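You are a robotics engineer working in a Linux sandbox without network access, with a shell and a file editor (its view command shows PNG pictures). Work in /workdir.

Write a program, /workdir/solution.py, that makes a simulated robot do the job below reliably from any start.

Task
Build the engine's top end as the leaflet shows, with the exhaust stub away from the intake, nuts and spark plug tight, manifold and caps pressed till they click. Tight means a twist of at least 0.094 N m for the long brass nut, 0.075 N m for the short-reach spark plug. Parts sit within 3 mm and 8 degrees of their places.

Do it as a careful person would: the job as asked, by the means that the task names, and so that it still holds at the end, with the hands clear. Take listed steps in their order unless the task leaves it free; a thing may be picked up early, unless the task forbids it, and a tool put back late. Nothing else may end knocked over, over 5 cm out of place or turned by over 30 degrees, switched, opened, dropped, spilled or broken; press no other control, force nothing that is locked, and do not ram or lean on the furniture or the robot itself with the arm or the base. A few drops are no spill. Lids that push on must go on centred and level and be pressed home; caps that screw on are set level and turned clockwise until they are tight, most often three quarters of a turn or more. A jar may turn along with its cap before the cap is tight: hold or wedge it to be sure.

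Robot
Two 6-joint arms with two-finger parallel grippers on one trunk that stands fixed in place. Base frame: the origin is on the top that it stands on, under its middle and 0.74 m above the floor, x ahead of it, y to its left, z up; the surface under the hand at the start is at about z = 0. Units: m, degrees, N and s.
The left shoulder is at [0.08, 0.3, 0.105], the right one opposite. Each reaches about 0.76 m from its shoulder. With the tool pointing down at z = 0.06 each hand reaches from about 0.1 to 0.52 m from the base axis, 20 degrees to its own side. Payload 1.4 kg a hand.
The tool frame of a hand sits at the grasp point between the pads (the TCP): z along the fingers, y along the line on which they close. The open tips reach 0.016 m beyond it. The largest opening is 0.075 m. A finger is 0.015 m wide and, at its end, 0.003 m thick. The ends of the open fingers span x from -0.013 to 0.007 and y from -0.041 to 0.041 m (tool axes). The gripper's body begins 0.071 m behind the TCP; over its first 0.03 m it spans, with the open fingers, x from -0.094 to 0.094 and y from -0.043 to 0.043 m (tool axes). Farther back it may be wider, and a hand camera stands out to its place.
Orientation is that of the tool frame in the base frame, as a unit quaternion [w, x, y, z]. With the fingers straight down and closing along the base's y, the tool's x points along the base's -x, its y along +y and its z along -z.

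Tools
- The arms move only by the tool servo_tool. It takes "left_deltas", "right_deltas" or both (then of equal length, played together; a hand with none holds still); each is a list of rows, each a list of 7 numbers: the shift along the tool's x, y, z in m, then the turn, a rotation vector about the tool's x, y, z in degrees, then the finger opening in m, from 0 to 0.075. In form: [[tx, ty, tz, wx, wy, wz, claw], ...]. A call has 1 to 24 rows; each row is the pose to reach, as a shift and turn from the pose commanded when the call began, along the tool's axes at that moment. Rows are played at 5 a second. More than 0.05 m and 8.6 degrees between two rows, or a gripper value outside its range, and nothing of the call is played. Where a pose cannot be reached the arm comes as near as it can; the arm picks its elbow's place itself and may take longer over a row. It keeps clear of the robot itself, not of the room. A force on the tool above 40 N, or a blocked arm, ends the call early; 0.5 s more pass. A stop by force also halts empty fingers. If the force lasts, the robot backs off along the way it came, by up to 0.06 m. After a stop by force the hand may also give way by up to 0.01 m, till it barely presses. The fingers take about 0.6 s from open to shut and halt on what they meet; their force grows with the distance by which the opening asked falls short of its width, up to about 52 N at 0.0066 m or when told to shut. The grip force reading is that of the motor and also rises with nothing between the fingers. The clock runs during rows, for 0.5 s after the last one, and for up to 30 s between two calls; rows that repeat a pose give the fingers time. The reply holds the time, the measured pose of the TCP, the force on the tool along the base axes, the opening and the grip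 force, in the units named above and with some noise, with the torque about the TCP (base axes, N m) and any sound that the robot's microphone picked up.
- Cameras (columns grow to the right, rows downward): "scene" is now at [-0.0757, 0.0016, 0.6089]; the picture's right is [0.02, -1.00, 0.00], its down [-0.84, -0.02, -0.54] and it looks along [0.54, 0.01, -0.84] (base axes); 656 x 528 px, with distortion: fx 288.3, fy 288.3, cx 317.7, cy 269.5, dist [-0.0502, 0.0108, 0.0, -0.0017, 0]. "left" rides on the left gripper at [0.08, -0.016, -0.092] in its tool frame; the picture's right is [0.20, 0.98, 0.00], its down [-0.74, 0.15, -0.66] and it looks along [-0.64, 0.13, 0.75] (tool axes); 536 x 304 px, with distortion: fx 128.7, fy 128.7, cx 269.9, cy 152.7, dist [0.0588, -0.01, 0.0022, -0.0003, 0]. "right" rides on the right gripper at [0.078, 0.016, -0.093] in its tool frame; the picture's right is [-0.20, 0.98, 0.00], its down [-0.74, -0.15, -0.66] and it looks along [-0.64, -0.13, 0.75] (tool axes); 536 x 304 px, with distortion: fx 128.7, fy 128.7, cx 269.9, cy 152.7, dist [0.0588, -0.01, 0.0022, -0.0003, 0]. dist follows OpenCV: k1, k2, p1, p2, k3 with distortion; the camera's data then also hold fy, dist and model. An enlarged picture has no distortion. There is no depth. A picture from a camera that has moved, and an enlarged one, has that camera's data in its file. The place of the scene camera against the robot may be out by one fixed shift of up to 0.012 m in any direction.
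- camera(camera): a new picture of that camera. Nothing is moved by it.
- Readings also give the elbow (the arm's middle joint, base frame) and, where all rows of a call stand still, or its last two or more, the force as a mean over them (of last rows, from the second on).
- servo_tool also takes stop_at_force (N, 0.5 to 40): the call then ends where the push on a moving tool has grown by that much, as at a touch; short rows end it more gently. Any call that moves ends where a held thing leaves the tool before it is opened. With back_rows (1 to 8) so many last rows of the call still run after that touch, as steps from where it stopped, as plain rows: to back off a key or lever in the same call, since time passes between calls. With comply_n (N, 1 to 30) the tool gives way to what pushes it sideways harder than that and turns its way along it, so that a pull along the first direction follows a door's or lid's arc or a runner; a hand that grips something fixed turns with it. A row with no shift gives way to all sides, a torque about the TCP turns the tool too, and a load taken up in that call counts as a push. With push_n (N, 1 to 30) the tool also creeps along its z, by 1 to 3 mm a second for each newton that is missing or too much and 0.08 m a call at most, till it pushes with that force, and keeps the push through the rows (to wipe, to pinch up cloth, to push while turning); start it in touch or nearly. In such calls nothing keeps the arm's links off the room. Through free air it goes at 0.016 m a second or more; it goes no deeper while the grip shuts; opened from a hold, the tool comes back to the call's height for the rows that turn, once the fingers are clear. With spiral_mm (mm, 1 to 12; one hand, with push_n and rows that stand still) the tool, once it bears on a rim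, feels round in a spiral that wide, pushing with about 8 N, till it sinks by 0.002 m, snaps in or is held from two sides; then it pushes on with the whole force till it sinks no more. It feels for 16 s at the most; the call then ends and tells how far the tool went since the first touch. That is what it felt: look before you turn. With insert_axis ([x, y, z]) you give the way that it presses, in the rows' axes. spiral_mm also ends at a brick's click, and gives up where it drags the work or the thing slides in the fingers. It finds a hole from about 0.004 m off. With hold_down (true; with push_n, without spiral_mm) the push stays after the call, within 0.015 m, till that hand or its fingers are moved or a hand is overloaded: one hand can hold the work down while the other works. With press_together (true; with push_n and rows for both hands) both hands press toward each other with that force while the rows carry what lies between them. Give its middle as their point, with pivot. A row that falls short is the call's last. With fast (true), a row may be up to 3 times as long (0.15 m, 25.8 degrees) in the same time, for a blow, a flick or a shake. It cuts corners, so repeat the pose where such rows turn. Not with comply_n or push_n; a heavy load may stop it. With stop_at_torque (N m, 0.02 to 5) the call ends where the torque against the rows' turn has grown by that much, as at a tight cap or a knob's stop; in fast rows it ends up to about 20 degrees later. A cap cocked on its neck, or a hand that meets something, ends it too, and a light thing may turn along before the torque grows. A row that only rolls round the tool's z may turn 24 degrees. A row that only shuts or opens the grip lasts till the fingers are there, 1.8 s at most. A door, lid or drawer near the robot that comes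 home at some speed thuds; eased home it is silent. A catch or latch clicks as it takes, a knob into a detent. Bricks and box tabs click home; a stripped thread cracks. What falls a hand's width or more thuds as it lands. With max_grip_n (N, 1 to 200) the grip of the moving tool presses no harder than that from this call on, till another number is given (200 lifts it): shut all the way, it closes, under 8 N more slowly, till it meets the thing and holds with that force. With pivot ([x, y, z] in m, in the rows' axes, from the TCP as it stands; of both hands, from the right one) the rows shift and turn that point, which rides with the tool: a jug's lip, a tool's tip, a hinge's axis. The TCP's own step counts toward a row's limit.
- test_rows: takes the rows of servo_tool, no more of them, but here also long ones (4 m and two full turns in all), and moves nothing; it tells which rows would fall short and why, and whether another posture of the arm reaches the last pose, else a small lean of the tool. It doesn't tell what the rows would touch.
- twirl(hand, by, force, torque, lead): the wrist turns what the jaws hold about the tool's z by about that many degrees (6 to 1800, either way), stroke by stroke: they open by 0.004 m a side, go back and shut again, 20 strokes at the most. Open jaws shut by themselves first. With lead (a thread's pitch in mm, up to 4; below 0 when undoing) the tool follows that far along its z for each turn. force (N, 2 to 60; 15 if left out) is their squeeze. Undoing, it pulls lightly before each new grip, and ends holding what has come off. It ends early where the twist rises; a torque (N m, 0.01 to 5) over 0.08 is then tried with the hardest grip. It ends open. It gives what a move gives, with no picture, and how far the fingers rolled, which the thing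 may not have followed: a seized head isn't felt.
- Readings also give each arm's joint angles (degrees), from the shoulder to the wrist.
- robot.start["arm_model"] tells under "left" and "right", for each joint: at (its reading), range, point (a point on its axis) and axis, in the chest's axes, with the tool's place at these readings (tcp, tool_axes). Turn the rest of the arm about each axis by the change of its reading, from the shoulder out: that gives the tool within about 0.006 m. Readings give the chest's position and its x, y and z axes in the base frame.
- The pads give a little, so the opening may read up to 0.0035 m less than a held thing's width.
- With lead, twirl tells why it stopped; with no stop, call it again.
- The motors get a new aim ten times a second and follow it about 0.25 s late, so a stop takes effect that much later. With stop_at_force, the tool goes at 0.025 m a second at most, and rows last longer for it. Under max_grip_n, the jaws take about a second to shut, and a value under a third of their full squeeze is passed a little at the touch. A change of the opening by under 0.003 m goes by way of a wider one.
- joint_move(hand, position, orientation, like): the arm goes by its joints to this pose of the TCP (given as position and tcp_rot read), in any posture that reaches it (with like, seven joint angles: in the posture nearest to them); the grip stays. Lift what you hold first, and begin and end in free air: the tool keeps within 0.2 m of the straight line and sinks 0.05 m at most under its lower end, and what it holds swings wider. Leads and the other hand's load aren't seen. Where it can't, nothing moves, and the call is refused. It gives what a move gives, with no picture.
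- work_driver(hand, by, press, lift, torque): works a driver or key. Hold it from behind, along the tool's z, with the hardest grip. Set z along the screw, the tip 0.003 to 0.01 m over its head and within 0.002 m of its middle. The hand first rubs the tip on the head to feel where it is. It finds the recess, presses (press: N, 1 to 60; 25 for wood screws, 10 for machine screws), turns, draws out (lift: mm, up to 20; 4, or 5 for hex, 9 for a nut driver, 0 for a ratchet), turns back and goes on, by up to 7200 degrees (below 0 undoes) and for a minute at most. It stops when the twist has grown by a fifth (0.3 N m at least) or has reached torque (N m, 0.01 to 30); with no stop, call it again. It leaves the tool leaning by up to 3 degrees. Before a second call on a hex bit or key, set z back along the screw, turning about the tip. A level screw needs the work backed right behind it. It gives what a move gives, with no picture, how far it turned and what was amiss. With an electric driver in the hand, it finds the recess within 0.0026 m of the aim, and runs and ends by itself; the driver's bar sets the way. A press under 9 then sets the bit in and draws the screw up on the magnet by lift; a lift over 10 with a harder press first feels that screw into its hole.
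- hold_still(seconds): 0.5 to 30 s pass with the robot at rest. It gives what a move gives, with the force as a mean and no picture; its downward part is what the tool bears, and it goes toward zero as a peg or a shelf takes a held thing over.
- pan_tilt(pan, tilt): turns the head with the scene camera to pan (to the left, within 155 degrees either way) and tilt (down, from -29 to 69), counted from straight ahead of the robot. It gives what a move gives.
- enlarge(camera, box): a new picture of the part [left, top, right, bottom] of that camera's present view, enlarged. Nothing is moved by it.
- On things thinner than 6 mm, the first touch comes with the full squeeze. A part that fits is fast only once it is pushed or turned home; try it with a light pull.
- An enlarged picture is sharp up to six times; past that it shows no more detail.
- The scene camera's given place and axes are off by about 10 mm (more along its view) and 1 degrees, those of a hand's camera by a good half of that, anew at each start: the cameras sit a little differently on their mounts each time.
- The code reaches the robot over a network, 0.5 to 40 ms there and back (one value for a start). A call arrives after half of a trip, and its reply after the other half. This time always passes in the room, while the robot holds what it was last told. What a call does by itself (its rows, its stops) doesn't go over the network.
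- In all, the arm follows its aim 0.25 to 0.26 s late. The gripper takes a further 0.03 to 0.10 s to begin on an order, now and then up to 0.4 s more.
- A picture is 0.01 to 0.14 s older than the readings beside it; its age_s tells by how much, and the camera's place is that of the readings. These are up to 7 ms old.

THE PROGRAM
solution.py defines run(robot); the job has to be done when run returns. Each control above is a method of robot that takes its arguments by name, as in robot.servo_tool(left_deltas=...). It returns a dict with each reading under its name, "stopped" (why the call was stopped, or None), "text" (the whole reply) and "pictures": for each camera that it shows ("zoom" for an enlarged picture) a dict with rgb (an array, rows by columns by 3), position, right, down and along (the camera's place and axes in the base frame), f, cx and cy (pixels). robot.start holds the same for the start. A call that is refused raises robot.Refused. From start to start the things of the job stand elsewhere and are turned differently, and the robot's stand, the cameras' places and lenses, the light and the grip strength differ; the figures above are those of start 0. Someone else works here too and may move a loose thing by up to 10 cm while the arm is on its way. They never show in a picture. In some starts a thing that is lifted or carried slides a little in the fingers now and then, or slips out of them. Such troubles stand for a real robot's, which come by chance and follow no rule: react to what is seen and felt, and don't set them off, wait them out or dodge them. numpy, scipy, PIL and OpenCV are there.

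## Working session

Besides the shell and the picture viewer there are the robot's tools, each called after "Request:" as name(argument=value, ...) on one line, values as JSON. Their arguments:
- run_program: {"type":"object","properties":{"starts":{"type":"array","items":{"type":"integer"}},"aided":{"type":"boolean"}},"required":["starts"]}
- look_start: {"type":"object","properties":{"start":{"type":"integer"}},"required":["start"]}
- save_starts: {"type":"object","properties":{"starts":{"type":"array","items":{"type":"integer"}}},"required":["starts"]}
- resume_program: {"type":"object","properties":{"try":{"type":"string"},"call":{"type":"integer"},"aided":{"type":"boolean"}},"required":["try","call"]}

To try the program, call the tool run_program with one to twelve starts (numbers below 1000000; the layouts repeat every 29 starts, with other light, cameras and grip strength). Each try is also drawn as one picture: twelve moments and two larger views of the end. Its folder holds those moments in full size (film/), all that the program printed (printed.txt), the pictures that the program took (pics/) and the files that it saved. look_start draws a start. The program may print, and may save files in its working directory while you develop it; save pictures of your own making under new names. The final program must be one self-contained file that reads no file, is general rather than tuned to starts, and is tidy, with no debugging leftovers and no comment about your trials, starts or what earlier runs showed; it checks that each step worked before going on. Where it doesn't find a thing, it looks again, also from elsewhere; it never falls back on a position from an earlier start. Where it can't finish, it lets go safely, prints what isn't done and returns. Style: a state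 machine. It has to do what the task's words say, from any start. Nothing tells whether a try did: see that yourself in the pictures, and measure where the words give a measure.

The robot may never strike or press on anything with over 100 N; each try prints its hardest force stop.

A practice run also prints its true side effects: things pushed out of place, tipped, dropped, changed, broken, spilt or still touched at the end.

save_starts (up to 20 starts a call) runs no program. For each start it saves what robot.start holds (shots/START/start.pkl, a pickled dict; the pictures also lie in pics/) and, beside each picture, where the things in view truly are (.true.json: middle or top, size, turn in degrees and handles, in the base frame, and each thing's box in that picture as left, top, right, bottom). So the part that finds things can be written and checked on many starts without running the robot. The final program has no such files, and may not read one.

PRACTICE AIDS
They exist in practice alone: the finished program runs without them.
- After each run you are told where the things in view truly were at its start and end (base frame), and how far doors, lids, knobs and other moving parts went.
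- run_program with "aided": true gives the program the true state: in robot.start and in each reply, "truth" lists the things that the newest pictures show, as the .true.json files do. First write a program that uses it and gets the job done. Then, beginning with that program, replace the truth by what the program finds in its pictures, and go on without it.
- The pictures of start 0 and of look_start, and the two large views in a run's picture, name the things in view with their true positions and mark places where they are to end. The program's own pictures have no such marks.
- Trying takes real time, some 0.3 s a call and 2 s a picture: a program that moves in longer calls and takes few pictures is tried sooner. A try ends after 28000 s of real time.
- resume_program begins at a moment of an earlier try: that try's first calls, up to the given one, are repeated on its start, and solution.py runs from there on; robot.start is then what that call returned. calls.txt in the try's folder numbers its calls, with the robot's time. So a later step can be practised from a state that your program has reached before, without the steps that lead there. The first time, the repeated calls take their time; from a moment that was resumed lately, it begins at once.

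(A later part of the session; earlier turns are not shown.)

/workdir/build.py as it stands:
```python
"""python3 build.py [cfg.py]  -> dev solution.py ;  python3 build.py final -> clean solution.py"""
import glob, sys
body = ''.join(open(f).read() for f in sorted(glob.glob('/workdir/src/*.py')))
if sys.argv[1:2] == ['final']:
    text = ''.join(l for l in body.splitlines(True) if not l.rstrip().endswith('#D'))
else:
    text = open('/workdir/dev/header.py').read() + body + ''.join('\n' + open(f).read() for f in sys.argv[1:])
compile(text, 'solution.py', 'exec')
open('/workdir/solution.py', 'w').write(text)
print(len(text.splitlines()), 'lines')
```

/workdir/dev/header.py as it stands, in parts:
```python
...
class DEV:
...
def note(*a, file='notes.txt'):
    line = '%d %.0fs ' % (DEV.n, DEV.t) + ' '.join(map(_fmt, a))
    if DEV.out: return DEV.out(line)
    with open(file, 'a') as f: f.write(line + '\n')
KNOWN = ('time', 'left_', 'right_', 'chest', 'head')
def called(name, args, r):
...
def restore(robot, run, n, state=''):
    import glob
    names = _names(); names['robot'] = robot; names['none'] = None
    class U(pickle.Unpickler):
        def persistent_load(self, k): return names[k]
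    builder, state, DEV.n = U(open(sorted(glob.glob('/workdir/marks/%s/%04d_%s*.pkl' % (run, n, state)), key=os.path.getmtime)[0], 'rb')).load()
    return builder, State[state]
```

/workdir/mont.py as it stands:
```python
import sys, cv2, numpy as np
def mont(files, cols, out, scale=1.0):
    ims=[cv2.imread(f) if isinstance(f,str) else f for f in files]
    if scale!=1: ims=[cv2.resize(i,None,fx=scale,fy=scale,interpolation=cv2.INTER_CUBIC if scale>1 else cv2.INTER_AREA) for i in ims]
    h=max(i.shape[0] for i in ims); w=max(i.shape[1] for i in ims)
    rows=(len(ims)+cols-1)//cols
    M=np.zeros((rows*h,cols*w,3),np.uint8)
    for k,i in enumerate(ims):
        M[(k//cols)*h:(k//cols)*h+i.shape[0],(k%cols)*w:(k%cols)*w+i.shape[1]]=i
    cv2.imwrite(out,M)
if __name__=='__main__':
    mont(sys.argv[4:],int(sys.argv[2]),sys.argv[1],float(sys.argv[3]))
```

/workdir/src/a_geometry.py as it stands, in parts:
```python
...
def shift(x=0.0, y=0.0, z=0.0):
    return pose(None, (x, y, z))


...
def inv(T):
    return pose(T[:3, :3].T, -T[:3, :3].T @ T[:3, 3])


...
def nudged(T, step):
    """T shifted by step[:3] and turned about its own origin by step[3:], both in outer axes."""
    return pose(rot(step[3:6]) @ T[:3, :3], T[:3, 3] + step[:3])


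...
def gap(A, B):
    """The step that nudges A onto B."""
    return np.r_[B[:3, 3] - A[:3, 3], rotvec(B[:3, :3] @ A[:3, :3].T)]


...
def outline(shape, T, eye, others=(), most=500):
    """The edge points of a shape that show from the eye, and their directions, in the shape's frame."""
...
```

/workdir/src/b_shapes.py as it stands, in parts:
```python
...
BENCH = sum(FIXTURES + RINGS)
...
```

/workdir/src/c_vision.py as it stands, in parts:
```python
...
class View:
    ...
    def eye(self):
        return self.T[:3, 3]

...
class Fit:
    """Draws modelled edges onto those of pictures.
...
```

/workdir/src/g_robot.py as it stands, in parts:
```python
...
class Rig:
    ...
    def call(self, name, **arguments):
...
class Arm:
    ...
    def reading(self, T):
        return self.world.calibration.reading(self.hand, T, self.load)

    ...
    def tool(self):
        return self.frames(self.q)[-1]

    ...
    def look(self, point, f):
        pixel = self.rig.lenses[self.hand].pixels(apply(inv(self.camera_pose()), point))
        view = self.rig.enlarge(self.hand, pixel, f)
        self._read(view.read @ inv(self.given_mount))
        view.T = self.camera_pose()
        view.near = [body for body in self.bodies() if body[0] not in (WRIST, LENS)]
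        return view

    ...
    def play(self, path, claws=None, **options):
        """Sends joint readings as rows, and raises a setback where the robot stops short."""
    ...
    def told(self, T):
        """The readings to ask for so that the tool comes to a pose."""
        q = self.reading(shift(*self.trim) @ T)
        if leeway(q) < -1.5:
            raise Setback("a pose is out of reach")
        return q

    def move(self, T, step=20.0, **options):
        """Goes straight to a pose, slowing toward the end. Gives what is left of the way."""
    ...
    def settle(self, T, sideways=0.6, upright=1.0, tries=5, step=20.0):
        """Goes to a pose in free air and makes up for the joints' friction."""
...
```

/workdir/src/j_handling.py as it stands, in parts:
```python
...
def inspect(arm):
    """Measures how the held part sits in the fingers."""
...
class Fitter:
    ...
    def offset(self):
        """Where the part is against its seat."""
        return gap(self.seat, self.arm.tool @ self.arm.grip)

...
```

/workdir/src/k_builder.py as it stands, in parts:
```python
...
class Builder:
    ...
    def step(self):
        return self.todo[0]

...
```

```bash
cd /workdir; grep -v "settled" runs/009_start0/notes.txt | cut -c1-150 | head -150; tail -1 runs/009_start0/log.txt; tail -22 runs/009_start29/notes.txt | head -12
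```

```text
0 0s == WAKE dowel
1 1s !! ["left joints allow a turn about the tool's z of: [120.0, -120.0]"] {"left joints allow a turn about the tool's z of": [120.0, -120.0]}
2 3s !! ["left joints allow a turn about the tool's z of: [120.0, -120.0]"] {"left joints allow a turn about the tool's z of": [120.0, -120.0]}
4 4s !! ["left joints allow a turn about the tool's z of: [120.0, -120.0]"] {"left joints allow a turn about the tool's z of": [120.0, -120.0]}
6 5s !! ["left joints allow a turn about the tool's z of: [120.0, -120.0]"] {"left joints allow a turn about the tool's z of": [120.0, -120.0]}
7 5s mount left 0.75 [-13.2 -1.80 -0.43 0.43 0.17 0.42]
8 7s !! ["left joints allow a turn about the tool's z of: [120.0, -120.0]"] {"left joints allow a turn about the tool's z of": [120.0, -120.0]}
9 8s !! ["right joints allow a turn about the tool's z of: [120.0, -120.0]"] {"right joints allow a turn about the tool's z of": [120.0, -120.0]}
10 9s !! ["right joints allow a turn about the tool's z of: [120.0, -120.0]"] {"right joints allow a turn about the tool's z of": [120.0, -120.0]}
12 10s !! ["right joints allow a turn about the tool's z of: [120.0, -120.0]"] {"right joints allow a turn about the tool's z of": [120.0, -120.0]}
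14 11s !! ["right joints allow a turn about the tool's z of: [120.0, -120.0]"] {"right joints allow a turn about the tool's z of": [120.0, -120.0]}
15 11s mount right 0.75 [8.51 0.34 -5.32 -0.66 -0.32 0.24]
16 14s !! ["right joints allow a turn about the tool's z of: [120.0, -120.0]"] {"right joints allow a turn about the tool's z of": [120.0, -120.0]}
19 15s locate [0.65 0.64 0.64 0.65 0.64] [10.2 -7.97 -5.56 0.39 0.65 0.35]
19 15s anchor 0.65 857 [-0.00 -0.18 0.08 0.01 0.00 0.01] surprise 0.01
19 15s locate [0.62 0.62 0.62 0.53 0.52] [-2.64 -0.43 -2.04 0.00 -0.18 0.35]
19 15s anchor 0.62 278 [0.10 -0.03 -0.42 0.00 0.00 0.00] surprise 0.51
20 15s leaflet 0.87 [235.8 -25.2 -0.48 -0.01 -0.14 -0.11]
20 15s == SURVEY dowel
32 15s anchor 0.57 508 [-1.70 -0.17 0.13 0.04 -0.12 -0.01] surprise 1.67
32 15s anchor 0.66 818 [0.24 1.31 0.26 -0.09 0.01 -0.02] surprise 1.75
32 15s anchor 0.73 777 [0.28 -0.25 0.09 0.01 0.02 0.02] surprise 0.72
32 15s anchor 0.79 405 [-0.08 -0.17 -0.16 0.01 -0.02 0.01] surprise 0.62
32 15s anchor 0.57 508 [-0.23 0.07 -0.15 0.00 -0.03 -0.01] surprise 1.25
32 15s anchor 0.65 781 [-0.01 0.01 0.01 0.00 -0.00 -0.00] surprise 0.92
32 15s anchor 0.73 731 [0.28 -0.04 0.21 -0.00 0.03 0.01] surprise 0.92
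32 15s anchor 0.79 405 [-0.03 -0.09 -0.07 0.00 -0.01 0.01] surprise 0.78
32 15s anchor 0.70 145 [0.06 0.01 0.05 0.00 0.01 -0.00] surprise 0.26
32 15s anchor 0.79 256 [0.10 0.04 0.09 -0.00 0.01 -0.00] surprise 0.50
32 15s anchor 0.94 82 [0.07 -0.02 0.03 0.00 0.00 0.00] surprise 0.36
32 15s anchor 0.93 89 [0.07 -0.03 0.03 0.00 0.01 0.00] surprise 0.47
32 15s found cylinder 0.82 [108.0 118.8 28.0] -6.09 0.27
32 15s found head 0.79 [83.2 408.6 11.9] 95.68 0.04
32 15s found base gasket 0.86 [-40.7 185.4 17.9] 94.37 0.15
32 15s found head gasket 0.80 [-53.5 284.8 19.4] 89.89 0.53
32 15s found manifold 0.71 [112.5 -210.5 17.0] 0.38 0.01
32 15s found red cap 0.63 [-133.9 -350.8 5.75] -2.38 0.06
32 15s found suppressor cap 0.80 [-63.6 -229.4 30.5] -0.56 0.05
32 15s found spark plug 0.50 [136.9 -81.7 34.0] 26.87 0.39
32 15s found reed valve 0.64 [-4.86 -267.8 26.5] 44.25 0.08
32 15s found nut 0.74 [118.3 -118.4 9.00] -10.54 0.01
32 15s found nut 0.70 [211.2 -391.0 9.00] -2.17 0.01
32 15s found nut 0.63 [42.5 -444.5 9.00] 27.24 0.04
32 15s found washer 0.66 [19.0 154.0 10.5] 0.63 0.02
32 15s found washer 0.62 [34.5 253.9 18.5] 0.56 0.01
32 15s found washer 0.61 [35.1 206.6 18.5] -0.03 0.01
32 15s found washer 0.57 [25.8 319.2 10.5] -0.15 0.06
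32 15s found dowel 0.65 [177.0 -170.7 9.49] 5.97 0.09
32 15s found dowel 0.56 [-29.8 -390.1 18.5] 4.23 0.07
33 29s !! ["left joints allow a turn about the tool's z of: [120.0, -120.0]"] {"left joints allow a turn about the tool's z of": [120.0, -120.0]}
34 29s locate [0.59 0.59 0.59 0.59 0.59] [2.69 -2.16 0.58 0.06 -0.50 0.61]
34 29s anchor 0.59 764 [0.11 0.02 0.09 -0.00 0.04 0.01] surprise 0.07
35 31s !! ["left joints allow a turn about the tool's z of: [170.0, -80.0]"] {"left joints allow a turn about the tool's z of": [170.0, -80.0]}
36 31s anchor 0.64 643 [0.45 0.43 0.22 0.13 -0.09 -0.24] surprise 1.65
37 34s !! ["left joints allow a turn about the tool's z of: [120.0, -120.0]"] {"left joints allow a turn about the tool's z of": [120.0, -120.0]}
38 37s !! ["right joints allow a turn about the tool's z of: [120.0, -120.0]"] {"right joints allow a turn about the tool's z of": [120.0, -120.0]}
39 37s locate [0.63 0.63 0.63 0.63 0.63] [3.73 -2.46 1.13 -0.65 2.07 -1.80]
39 37s anchor 0.68 719 [0.13 0.18 0.17 -0.03 0.05 -0.02] surprise 0.15
40 40s !! ["right joints allow a turn about the tool's z of: [70.0, -170.0]"] {"right joints allow a turn about the tool's z of": [70.0, -170.0]}
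41 40s anchor 0.70 661 [0.74 0.09 -0.09 -0.12 -0.01 0.46] surprise 2.81
42 43s !! ["right joints allow a turn about the tool's z of: [120.0, -120.0]"] {"right joints allow a turn about the tool's z of": [120.0, -120.0]}
42 43s == CHOOSE dowel
42 43s plan 1.80 right 270 20 23.70 9.99
42 43s == APPROACH dowel
43 48s !! ["right joints allow a turn about the tool's z of: [30.0, -210.0]"] {"right joints allow a turn about the tool's z of": [30.0, -210.0]}
44 48s anchor 0.82 92 [1.17 -1.76 -0.57 0.03 -0.11 -0.01] surprise 1.64
44 48s refind dowel 0.67 [-0.69 0.07 -0.49 -0.14 -0.12 -12.5] z -0.50
44 48s    truth-est [0.45 -0.21 1.18] z [0.00 0.02] tilt 0 yaw 64.00
44 48s plan 1.82 right 285 20 23.70 9.98
44 48s == TAKE dowel
45 49s !! ["right joints allow a turn about the tool's z of: [30.0, -210.0]"] {"right joints allow a turn about the tool's z of": [30.0, -210.0]}
46 50s !! ["right joints allow a turn about the tool's z of: [30.0, -210.0]"] {"right joints allow a turn about the tool's z of": [30.0, -210.0]}
47 51s !! ["right joints allow a turn about the tool's z of: [30.0, -210.0]"] {"right joints allow a turn about the tool's z of": [30.0, -210.0]}
48 52s !! ["right joints allow a turn about the tool's z of: [30.0, -210.0]"] {"right joints allow a turn about the tool's z of": [30.0, -210.0]}
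49 53s !! ["right joints allow a turn about the tool's z of: [30.0, -210.0]"] {"right joints allow a turn about the tool's z of": [30.0, -210.0]}
49 53s closed 8.10 [-0.44 -0.51 -0.02 0.24 0.12 0.05]
50 54s !! ["right joints allow a turn about the tool's z of: [30.0, -210.0]"] {"right joints allow a turn about the tool's z of": [30.0, -210.0]}
50 54s == OFFER dowel
50 54s placing 1.16 -0.00 3.75
51 57s !! ["right joints allow a turn about the tool's z of: [10.0, -50.0]"] {"right joints allow a turn about the tool's z of": [10.0, -50.0]}
52 57s anchor 0.70 674 [0.33 0.23 0.21 -0.19 0.01 -0.15] surprise 1.42
52 57s == INSERT dowel
53 57s anchor 0.71 611 [-0.31 -0.21 0.06 0.05 -0.05 -0.08] surprise 1.37
53 57s inspect 0.52 [-0.62 -0.12 -0.65 -0.08 -0.56 -0.04]
54 57s anchor 0.68 666 [-0.54 0.26 -0.52 -0.01 -0.06 -0.01] surprise 2.33
54 57s both 0.50 [-0.50 -0.08 -0.52 -0.23 0.08 -0.09]
54 57s    truth-est [-0.00 0.78 -0.48] z [0.18 0.20] tilt 0 yaw 74.00
54 57s    truth-est [-0.00 0.78 -0.48] z [0.18 0.20] tilt 0 yaw 74.00
55 58s !! ["right joints allow a turn about the tool's z of: [10.0, -50.0]"] {"right joints allow a turn about the tool's z of": [10.0, -50.0]}
56 58s !! ["right joints allow a turn about the tool's z of: [10.0, -50.0]"] {"right joints allow a turn about the tool's z of": [10.0, -50.0]}
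57 59s !! ["right joints allow a turn about the tool's z of: [10.0, -50.0]"] {"right joints allow a turn about the tool's z of": [10.0, -50.0]}
58 60s !! ["right joints allow a turn about the tool's z of: [10.0, -50.0]"] {"right joints allow a turn about the tool's z of": [10.0, -50.0]}
59 61s !! ["right joints allow a turn about the tool's z of: [10.0, -70.0]"] {"right joints allow a turn about the tool's z of": [10.0, -70.0]}
59 61s peck [0.00 0.00] [1.95 1.03 103.7 0.62 -0.79 -0.11] sunk -0.67
60 62s !! ["right joints allow a turn about the tool's z of: [10.0, -50.0]"] {"right joints allow a turn about the tool's z of": [10.0, -50.0]}
61 63s !! ["right joints allow a turn about the tool's z of: [10.0, -50.0]"] {"right joints allow a turn about the tool's z of": [10.0, -50.0]}
62 64s !! ["right joints allow a turn about the tool's z of: [10.0, -50.0]"] {"right joints allow a turn about the tool's z of": [10.0, -50.0]}
63 64s !! ["right joints allow a turn about the tool's z of: [10.0, -50.0]"] {"right joints allow a turn about the tool's z of": [10.0, -50.0]}
64 66s !! ["right joints allow a turn about the tool's z of: [10.0, -80.0]"] {"right joints allow a turn about the tool's z of": [10.0, -80.0]}
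64 66s peck [0.00 0.00] [0.10 -0.03 102.4 0.60 -0.64 -0.08] sunk 0.64
65 66s !! ["right joints allow a turn about the tool's z of: [10.0, -50.0]"] {"right joints allow a turn about the tool's z of": [10.0, -50.0]}
66 67s !! ["right joints allow a turn about the tool's z of: [10.0, -50.0]"] {"right joints allow a turn about the tool's z of": [10.0, -50.0]}
67 68s !! ["right joints allow a turn about the tool's z of: [10.0, -50.0]"] {"right joints allow a turn about the tool's z of": [10.0, -50.0]}
68 69s !! ["right joints allow a turn about the tool's z of: [10.0, -50.0]"] {"right joints allow a turn about the tool's z of": [10.0, -50.0]}
69 70s !! ["right joints allow a turn about the tool's z of: [10.0, -80.0]"] {"right joints allow a turn about the tool's z of": [10.0, -80.0]}
69 70s peck [0.81 0.59] [0.94 0.83 102.7 0.49 -0.41 -0.03] sunk 0.34
70 71s !! ["right joints allow a turn about the tool's z of: [10.0, -50.0]"] {"right joints allow a turn about the tool's z of": [10.0, -50.0]}
71 72s !! ["right joints allow a turn about the tool's z of: [10.0, -50.0]"] {"right joints allow a turn about the tool's z of": [10.0, -50.0]}
72 72s !! ["right joints allow a turn about the tool's z of: [10.0, -50.0]"] {"right joints allow a turn about the tool's z of": [10.0, -50.0]}
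73 73s !! ["right joints allow a turn about the tool's z of: [10.0, -50.0]"] {"right joints allow a turn about the tool's z of": [10.0, -50.0]}
74 74s !! ["right joints allow a turn about the tool's z of: [10.0, -80.0]"] {"right joints allow a turn about the tool's z of": [10.0, -80.0]}
74 74s peck [-0.31 0.95] [0.39 0.86 103.5 0.77 -0.79 -0.04] sunk -0.49
75 75s !! ["right joints allow a turn about the tool's z of: [10.0, -50.0]"] {"right joints allow a turn about the tool's z of": [10.0, -50.0]}
76 76s !! ["right joints allow a turn about the tool's z of: [10.0, -50.0]"] {"right joints allow a turn about the tool's z of": [10.0, -50.0]}
77 77s !! ["right joints allow a turn about the tool's z of: [10.0, -60.0]"] {"right joints allow a turn about the tool's z of": [10.0, -60.0]}
78 78s !! ["right joints allow a turn about the tool's z of: [10.0, -60.0]"] {"right joints allow a turn about the tool's z of": [10.0, -60.0]}
79 79s !! ["right joints allow a turn about the tool's z of: [10.0, -80.0]"] {"right joints allow a turn about the tool's z of": [10.0, -80.0]}
79 79s peck [-1.00 0.00] [-0.64 0.34 103.4 0.69 -0.71 -0.09] sunk -0.38
80 80s !! ["right joints allow a turn about the tool's z of: [10.0, -60.0]"] {"right joints allow a turn about the tool's z of": [10.0, -60.0]}
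81 80s !! ["right joints allow a turn about the tool's z of: [10.0, -50.0]"] {"right joints allow a turn about the tool's z of": [10.0, -50.0]}
82 82s !! ["right joints allow a turn about the tool's z of: [10.0, -80.0]"] {"right joints allow a turn about the tool's z of": [10.0, -80.0]}
82 82s peck [-0.31 -0.95] [-0.87 0.05 103.3 0.65 -0.39 -0.03] sunk -0.31
83 83s !! ["right joints allow a turn about the tool's z of: [10.0, -50.0]"] {"right joints allow a turn about the tool's z of": [10.0, -50.0]}
84 83s !! ["right joints allow a turn about the tool's z of: [10.0, -50.0]"] {"right joints allow a turn about the tool's z of": [10.0, -50.0]}
85 84s !! ["right joints allow a turn about the tool's z of: [10.0, -50.0]"] {"right joints allow a turn about the tool's z of": [10.0, -50.0]}
86 86s !! ["right joints allow a turn about the tool's z of: [10.0, -80.0]"] {"right joints allow a turn about the tool's z of": [10.0, -80.0]}
86 86s peck [0.81 -0.59] [1.10 -1.23 95.3 0.16 0.28 0.01] sunk 7.68
87 87s !! ["right joints allow a turn about the tool's z of: [10.0, -230.0]"] {"right joints allow a turn about the tool's z of": [10.0, -230.0]}
87 87s lower 0 [1.47 -1.64 78.6 -0.04 0.43 -0.05]
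88 88s !! ["right joints allow a turn about the tool's z of: [10.0, -230.0]"] {"right joints allow a turn about the tool's z of": [10.0, -230.0]}
88 88s lower 0 [1.36 -1.28 61.8 -0.06 0.58 -0.02]
89 89s !! ["right joints allow a turn about the tool's z of: [10.0, -230.0]"] {"right joints allow a turn about the tool's z of": [10.0, -230.0]}
89 89s lower 0 [1.35 -1.32 45.8 0.14 0.44 0.04]
90 91s !! ["right joints allow a turn about the tool's z of: [10.0, -230.0]"] {"right joints allow a turn about the tool's z of": [10.0, -230.0]}
90 91s lower 0 [1.35 -0.85 31.0 0.15 0.28 0.01]
91 92s !! ["right joints allow a turn about the tool's z of: [10.0, -230.0]"] {"right joints allow a turn about the tool's z of": [10.0, -230.0]}
91 92s lower 0 [1.78 -1.09 17.1 0.36 -0.01 -0.05]
92 93s !! ["right joints allow a turn about the tool's z of: [10.0, -230.0]"] {"right joints allow a turn about the tool's z of": [10.0, -230.0]}
92 93s lower 0 [1.89 -1.21 6.22 0.57 -0.32 -0.01]
93 94s !! ["right joints allow a turn about the tool's z of: [10.0, -230.0]"] {"right joints allow a turn about the tool's z of": [10.0, -230.0]}
93 94s lower 0 [1.89 -1.21 5.92 0.57 -0.32 -0.01]
94 97s !! ["right joints allow a turn about the tool's z of: [10.0, -230.0]"] {"right joints allow a turn about the tool's z of": [10.0, -230.0]}
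94 97s lower 1 [2.05 -0.58 4.31 0.67 -0.41 0.13]
94 97s == RELEASE dowel
95 98s !! ["right joints allow a turn about the tool's z of: [10.0, -230.0]"] {"right joints allow a turn about the tool's z of": [10.0, -230.0]}
95 98s released [2.05 -0.58 4.31 0.67 -0.41 0.13]
96 100s !! ["right joints allow a turn about the tool's z of: [10.0, -40.0]"] {"right joints allow a turn about the tool's z of": [10.0, -40.0]}
96 100s == CHECK dowel
97 100s anchor 0.71 697 [-0.64 0.83 -0.10 -0.00 0.04 0.11] surprise 2.45
97 100s check dowel 0.58 [0.37 -0.30 4.26 0.43 -0.33 0.02]
194 210s servo_tool left 16 {} [322.6 298.8 327.2] F [0.70 -0.90 0.60] M [0.05 0.01 0.04] w 65.00 0.20 wall 297 cpu 17
44 47s anchor 0.71 386 [0.69 -1.22 -0.98 0.18 -0.31 -0.20] surprise 2.60
44 47s refind reed valve 0.67 [0.67 0.03 -1.03 0.03 -0.17 -8.70] z 7.96
44 47s    truth-est [-0.87 -0.02 1.71] z [0.01 0.04] tilt 0 yaw 134.00
44 47s plan 0.08 right 0 0 36 9.98
44 47s == TAKE reed valve
45 48s !! ["right joints allow a turn about the tool's z of: [150.0, -90.0]"] {"right joints allow a turn about the tool's z of": [150.0, -90.0]}
45 48s settled 1 [-0.20 -0.26 -1.74] trim [0.00 0.00 0.00]
46 49s !! ["right joints allow a turn about the tool's z of: [150.0, -90.0]"] {"right joints allow a turn about the tool's z of": [150.0, -90.0]}
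47 50s !! ["right joints allow a turn about the tool's z of: [150.0, -90.0]"] {"right joints allow a turn about the tool's z of": [150.0, -90.0]}
47 50s settled 2 [0.48 -0.13 0.09] trim [-0.08 -0.03 -1.55]
48 51s !! ["right joints allow a turn about the tool's z of: [150.0, -90.0]"] {"right joints allow a turn about the tool's z of": [150.0, -90.0]}
48 51s closed 30.00 [0.22 -0.38 -0.30 -0.01 0.25 0.12]
```

```bash
cd /workdir && sed -i "s/KNOWN = ('time', 'left_', 'right_', 'chest', 'head')/KNOWN = ('time', 'left_', 'right_', 'chest', 'head', 'left joints allow', 'right joints allow')/" dev/header.py; cat > n.sh <<'E'
#!/bin/bash
# n.sh run_start [from] [to] [exclude regex]
d=$(ls -d /workdir/runs/${1%%_*}_start${1##*_})
awk -v a=${2:-0} -v b=${3:-999999} '!($1+0<a || $1+0>b) || $2 !~ /s$/' $d/notes.txt | grep -v "joints allow" | grep -vE "${4:-settled|anchor|truth-est|locate}" | cut -c1-170
E
chmod +x n.sh; cat > mk.py <<'E'
import sys,glob
from mont import mont
run,cols,scale=sys.argv[1:4]; a,b=run.split('_')
mont([f'/workdir/marks/{a}_start{b}/{int(n):04d}.jpg' for n in sys.argv[4:]],int(cols),'/workdir/tmp/a.png',float(scale))
E
./n.sh 009_0 97 999 "settled|truth|=="; ls marks/*/*.jpg | xargs -n1 basename | tr '\n' ' '; python3 mk.py 009_0 2 0.75 44 53 54 97
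```

```text
97 100s anchor 0.71 697 [-0.64 0.83 -0.10 -0.00 0.04 0.11] surprise 2.45
97 100s check dowel 0.58 [0.37 -0.30 4.26 0.43 -0.33 0.02]
97 100s plan 1.56 right 330 20 23.70 9.99
99 104s anchor 0.78 210 [1.14 0.01 -0.74 0.02 -0.40 -0.41] surprise 3.00
99 104s refind dowel 0.62 [-0.13 -0.22 -0.96 -0.15 -0.09 -21.6] z 8.03
99 104s plan 1.58 right 345 20 23.70 9.98
105 109s closed 8.10 [0.43 0.09 -0.75 -0.26 0.31 0.26]
106 110s placing 1.20 -165.00 3.75
109 118s anchor 0.73 771 [-0.44 -1.20 0.17 -0.02 -0.05 -0.05] surprise 1.39
110 118s anchor 0.77 651 [0.08 0.23 -0.53 -0.05 -0.05 -0.02] surprise 2.69
110 118s inspect 0.63 [-0.61 -0.00 -0.65 0.22 0.73 0.08]
111 118s anchor 0.69 401 [-0.32 0.05 -0.25 -0.00 -0.03 -0.00] surprise 1.05
111 118s both 0.63 [-0.59 -0.03 -0.71 0.38 0.69 0.14]
116 123s peck [0.00 0.00] [1.53 0.52 102.0 0.98 -0.97 -0.13] sunk 0.98
120 126s peck [0.00 0.00] [0.96 0.46 102.1 0.75 -0.98 -0.05] sunk 0.87
122 129s peck [0.81 0.59] [1.13 1.19 102.2 0.54 -0.87 -0.09] sunk 0.79
127 133s peck [-0.31 0.95] [0.05 0.85 102.1 0.65 -0.88 -0.07] sunk 0.86
130 136s peck [-1.00 0.00] [-0.84 0.16 102.3 0.43 -0.89 -0.11] sunk 0.70
132 138s peck [-0.31 -0.95] [-1.14 0.31 102.7 0.52 -0.89 0.02] sunk 0.31
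136 142s peck [0.81 -0.59] [1.58 -0.18 102.4 0.78 -0.85 -0.05] sunk 0.63
138 143s anchor 0.76 626 [-0.67 0.59 -0.35 -0.06 -0.03 0.10] surprise 2.05
138 143s inspect 0.57 [-0.20 -0.04 0.29 0.09 0.24 0.03]
139 143s anchor 0.69 405 [-0.14 0.00 -0.10 -0.00 -0.01 -0.00] surprise 0.57
139 143s both 0.58 [-0.31 -0.09 0.44 0.16 0.28 0.05]
143 147s peck [0.00 0.00] [-0.24 -0.40 101.5 0.32 -0.60 0.05] sunk 1.48
146 150s peck [0.00 0.00] [0.85 0.17 101.6 0.23 -0.58 -0.08] sunk 1.42
148 152s peck [1.46 1.06] [1.47 1.42 101.5 0.35 -0.60 -0.06] sunk 1.51
153 156s peck [-0.56 1.71] [-0.03 2.10 101.7 0.57 -0.72 -0.02] sunk 1.32
157 160s peck [-1.80 0.00] [-1.40 -1.25 96.8 -0.46 -0.61 -0.09] sunk 6.18
158 161s lower 0 [-0.50 -1.73 81.2 -0.68 -0.61 -0.13]
159 162s lower 0 [-1.09 -1.29 64.1 -0.79 -0.51 -0.15]
160 164s lower 0 [-0.99 -1.08 49.0 -0.57 -0.50 -0.11]
161 165s lower 0 [-1.41 -0.32 34.3 -0.48 -0.62 0.02]
162 166s lower 0 [-0.45 -1.04 20.3 -0.33 -0.62 -0.18]
163 167s lower 0 [-0.61 -0.72 8.48 -0.10 -0.75 -0.14]
164 168s lower 0 [-0.52 -0.98 5.76 0.01 -0.86 -0.12]
165 171s lower 1 [-1.37 -0.16 3.41 -0.35 -0.62 -0.07]
166 172s released [-1.37 -0.16 3.41 -0.35 -0.62 -0.07]
168 174s anchor 0.75 702 [0.32 -0.24 -0.38 -0.04 0.01 -0.06] surprise 1.27
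168 174s check dowel 0.49 [-0.24 0.08 5.10 -0.13 -0.57 0.03]
168 174s plan 2.87 left 180 -20 72 5.97
172 185s anchor 0.68 551 [-0.11 1.84 0.12 0.17 -0.04 0.37] surprise 2.63
172 185s refind base gasket 0.78 [-0.60 0.61 0.60 0.16 0.12 0.04] z 17.96
172 185s plan 2.88 left 180 -20 72 5.95
179 191s closed 56.90 [0.16 0.67 -1.27 0.05 -0.10 0.30]
180 192s placing 2.59 90.00 36.00
182 196s anchor 0.57 425 [-1.61 -1.42 -0.31 0.02 -0.06 -0.18] surprise 2.49
183 196s anchor 0.59 344 [0.10 -0.19 -0.22 0.04 0.03 -0.02] surprise 0.78
183 196s inspect 0.61 [-0.47 0.09 -0.82 1.86 0.09 -0.78]
184 196s anchor 0.69 564 [0.27 -0.00 0.15 0.00 0.02 0.00] surprise 1.51
184 196s both 0.63 [-0.30 0.05 -1.30 2.87 0.19 -1.09]
186 199s peck [0.00 0.00] [-1.18 0.48 85.3 0.04 0.63 -0.12] sunk 8.74
187 200s lower 0 [-1.33 -0.00 68.9 0.12 0.55 -0.10]
188 202s lower 0 [-1.60 0.08 53.6 0.12 0.55 -0.10]
189 203s lower 0 [-2.36 0.95 38.4 -0.04 0.55 -0.10]
190 204s lower 0 [-2.03 0.58 35.5 -0.04 0.39 -0.07]
191 204s released [-2.03 0.58 35.5 -0.04 0.39 -0.07]
193 206s anchor 0.66 604 [0.42 0.51 -0.28 -0.07 -0.02 0.04] surprise 2.34
193 206s check base gasket 0.73 [1.04 -0.57 0.53 0.07 0.15 0.18]
193 206s plan 2.57 right 0 -35 72 19.88
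194 210s Traceback (most recent call last):
  File "solution.py", line 1795, in run
    try: b.work(State.WAKE)
         ~~~~~~^^^^^^^^^^^^
  File "solution.py", line 1673, in work
    state = getattr(self, state.value)()
  File "solution.py", line 1721, in approach
    arm.travel(arm.told(clear_over(self.grasp, 18)), claw=self.grasp.opening)
               ~~~~~~~~^^^^^^^^^^^^^^^^^^^^^^^^^^^^
  File "solution.py", line 1223, in told
    raise Setback("a pose is out of reach")
<run_path>.Setback: a pose is out of reach

0019.jpg 0020.jpg 0021.jpg 0022.jpg 0023.jpg 0024.jpg 0025.jpg 0026.jpg 0027.jpg 0028.jpg 0029.jpg 0030.jpg 0031.jpg 0032.jpg 0034.jpg 0036.jpg 0039.jpg 0041.jpg 0044.jpg 0052.jpg 0053.jpg 0054.jpg 0097.jpg 0099.jpg 0109.jpg 0110.jpg 0111.jpg 0138.jpg 0139.jpg 0168.jpg 0172.jpg 0182.jpg 0183.jpg 0184.jpg 0193.jpg 0019.jpg 0020.jpg 0021.jpg 0022.jpg 0023.jpg 0024.jpg 0025.jpg 0026.jpg 0027.jpg 0028.jpg 0029.jpg 0030.jpg 0031.jpg 0032.jpg 0034.jpg 0036.jpg 0039.jpg 0041.jpg 0044.jpg 
```

View /workdir/tmp/a.png

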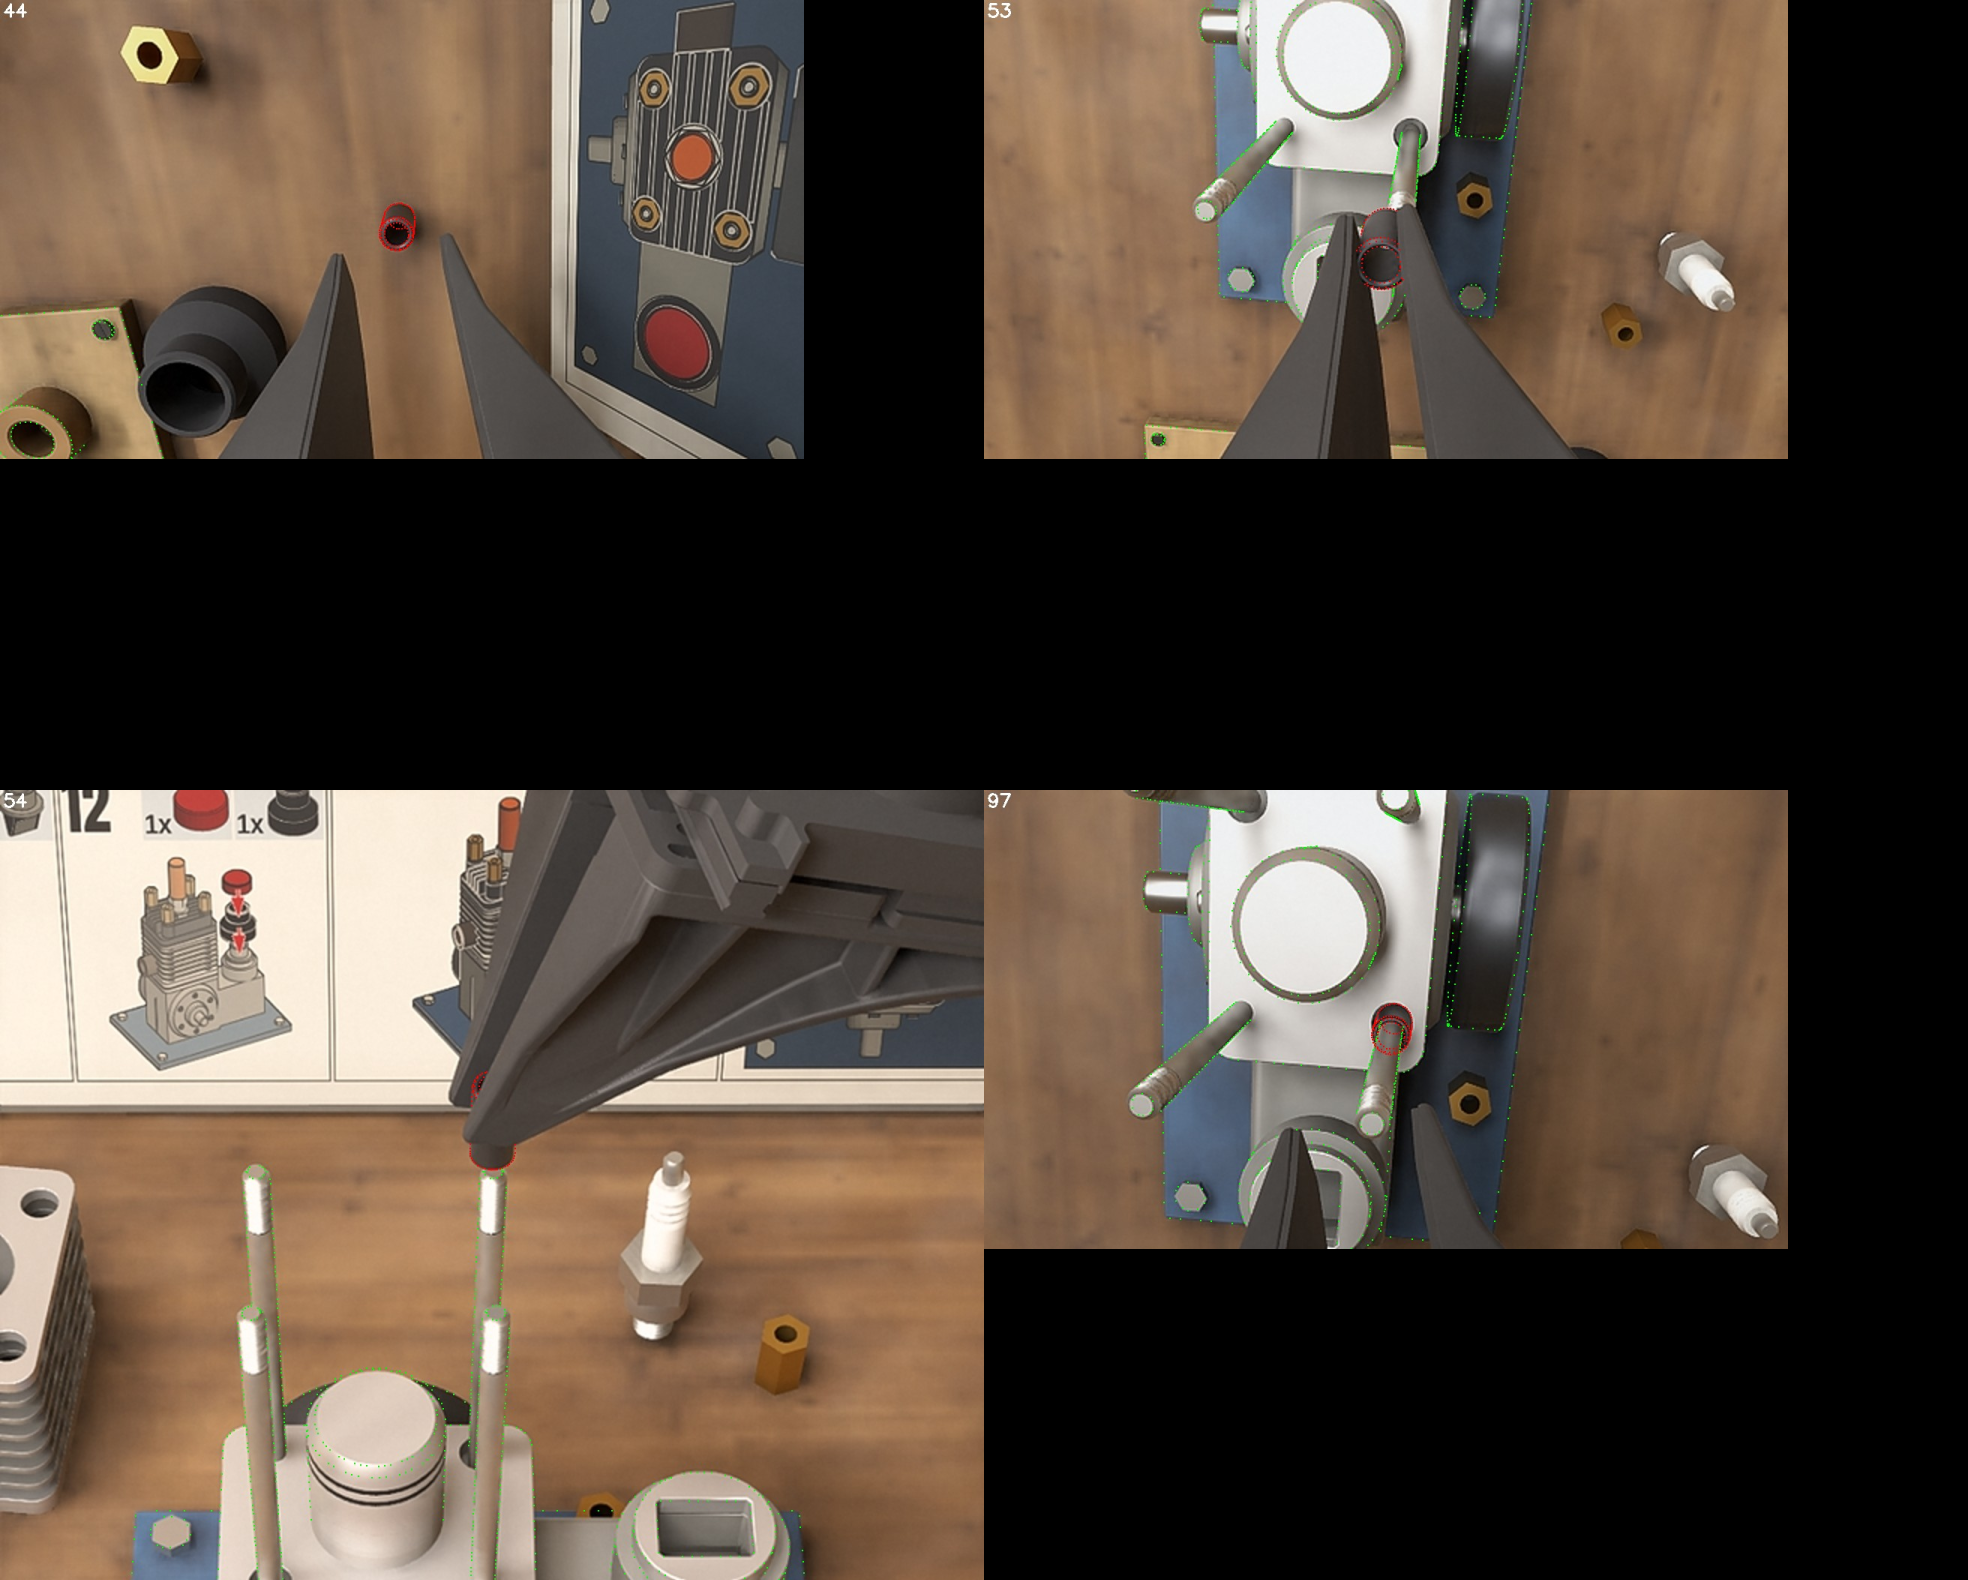

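```bash
cd /workdir && cat > dev/cfg.py <<'E'
def run(robot):
    b, state = restore(robot, '009_start0', 52, 'INSERT'); DEV.world = b.world
    try: trial(b)
    except Exception: note(traceback.format_exc()); print(traceback.format_exc()[-600:])
def resid(b, tag):
    arm, world = b.arm, b.world
    view = arm.look((0, 0, 130), 260); T = view.T
    pts, al = outline(BENCH, np.eye(4), view.eye, view.near, 2500)
    fit = Fit([(view, pts, al, lambda x: inv(nudged(T, x)))], [3] * 3 + [1] * 3, 8)
    true = nudged(T, fit.x) @ inv(arm.mount)
    note('resid', tag, gap(arm.tool, true), 'dq', arm.reading(true) - arm.q, 'lag', arm.q - arm.aim)
def trial(b):
    arm, F, e = b.arm, b.fitter, b.step.entry
    rng = np.random.default_rng(0)
    inspect(arm); resid(b, 'still'); b.rig.call('hold_still', seconds=1); resid(b, 'still')
    for k in range(2):
        for d in ((4, 0, 0), (-4, 0, 0), (0, 4, 0), (0, -4, 0), (0, 0, 5), (0, 0, -5)):
            arm.move(shift(*d) @ F.tool(e + 10)); arm.move(F.tool(e + 10)); resid(b, str(d))
    F.aside = np.array([1.3, -1.25])
    def wiggle(a, depth, R, n=20, turns=3):
        ks = np.arange(1, n + 1) / n
        P = [F.tool(e - depth, a + R * k ** 0.7 * np.array([np.cos(2 * np.pi * turns * k), np.sin(2 * np.pi * turns * k)])) for k in ks]
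        arm.play([arm.told(T) for T in [F.tool(e, a), F.tool(e - depth, a)] + P + [F.tool(e - depth - 2, a), F.tool(e - 7, a)]])
    def spiral(a, n):
        ax = (-arm.tool[2, :3]).tolist()
        r = b.rig.call('servo_tool', right_deltas=[[0, 0, 0, 0, 0, 0, 0]] * 10, push_n=n, spiral_mm=4, insert_axis=ax); arm.aim = arm.q
    for name, fn, N in (('w3/3', lambda a: wiggle(a, 3, 3), 6), ('w2/2.5', lambda a: wiggle(a, 1.5, 2.5), 6), ('w5/5', lambda a: wiggle(a, 5, 5), 6), ('spiral', lambda a: spiral(a, 3), 4)):
        for k in range(N):
            a = 1.5 * np.array([np.cos(k * 1.05), np.sin(k * 1.05)])
            arm.settle(F.tool(e + 2.5, a), 0.8, 1.5, 2)
            fn(a); note('try', name, a, F.offset, 'sunk', e - F.offset[2], 'trim', arm.trim)
            arm.move(F.tool(e + 6))
        inspect(arm)
E
python3 build.py dev/cfg.py; ls marks/009_start0/0052*
```

```text
1824 lines
marks/009_start0/0052.jpg
marks/009_start0/0052_INSERT.pkl
```

Request:
resume_program(try="009_start0", call=52)

```text
start 0: the program ran to its end; ended at 290 s after 134 calls; force stops 0; side effects: te dowel0 is still touched; picture: runs/010_start0/film.png
truly, at the start (base frame, m): hollow dowel middle [0.487, -0.166, 0.01], turned 64.0 degrees; hollow dowel middle [0.28, -0.385, 0.019], turned -111.0 degrees; green base gasket middle [0.269, 0.19, 0.018], turned -86.0 degrees; finned cylinder middle [0.425, 0.123, 0.028], turned 174.0 degrees; copper head gasket middle [0.258, 0.29, 0.018], turned -90.0 degrees; cylinder head middle [0.393, 0.413, 0.012], turned -84.0 degrees; thick head washer middle [0.333, 0.321, 0.014], turned -89.0 degrees; thick head washer middle [0.344, 0.258, 0.019], turned -90.0 degrees; thick head washer middle [0.345, 0.211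, 0.019], turned -90.0 degrees; thick head washer middle [0.329, 0.158, 0.011], turned -91.0 degrees; reed valve middle [0.305, -0.263, 0.027], turned 134.0 degrees; long brass nut middle [0.428, -0.113, 0.009], turned -100.0 degrees; long brass nut middle [0.352, -0.438, 0.009], turned -122.0 degrees; long brass nut middle [0.521, -0.385, 0.009], turned -32.0 degrees; long brass nut middle [0.357, -0.056, 0.017], turned 15.0 degrees; short-reach spark plug middle [0.446, -0.077, 0.034], turned 176.0 degrees
truly, at the end (base frame, m): hollow dowel middle [0.327, -0.017, 0.198], turned 82.0 degrees; hollow dowel middle [0.28, -0.385, 0.019], turned -111.0 degrees; green base gasket middle [0.269, 0.19, 0.018], turned -86.0 degrees; finned cylinder middle [0.425, 0.123, 0.028], turned 174.0 degrees; copper head gasket middle [0.258, 0.29, 0.018], turned -90.0 degrees; cylinder head middle [0.393, 0.413, 0.012], turned -84.0 degrees; thick head washer middle [0.333, 0.321, 0.014], turned -89.0 degrees; thick head washer middle [0.344, 0.258, 0.019], turned -90.0 degrees; thick head washer middle [0.345, 0.211, 0.019], turned -90.0 degrees; thick head washer middle [0.329, 0.158, 0.011], turned -91.0 degrees; reed valve middle [0.305, -0.263, 0.027], turned 134.0 degrees; long brass nut middle [0.428, -0.113, 0.009], turned -100.0 degrees; long brass nut middle [0.521, -0.385, 0.009], turned -32.0 degrees; long brass nut middle [0.357, -0.056, 0.017], turned 15.0 degrees; short-reach spark plug middle [0.446, -0.077, 0.034], turned 176.0 degrees; orange suppressor cap middle [0.246, -0.224, 0.031], turned -111.0 degrees
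```

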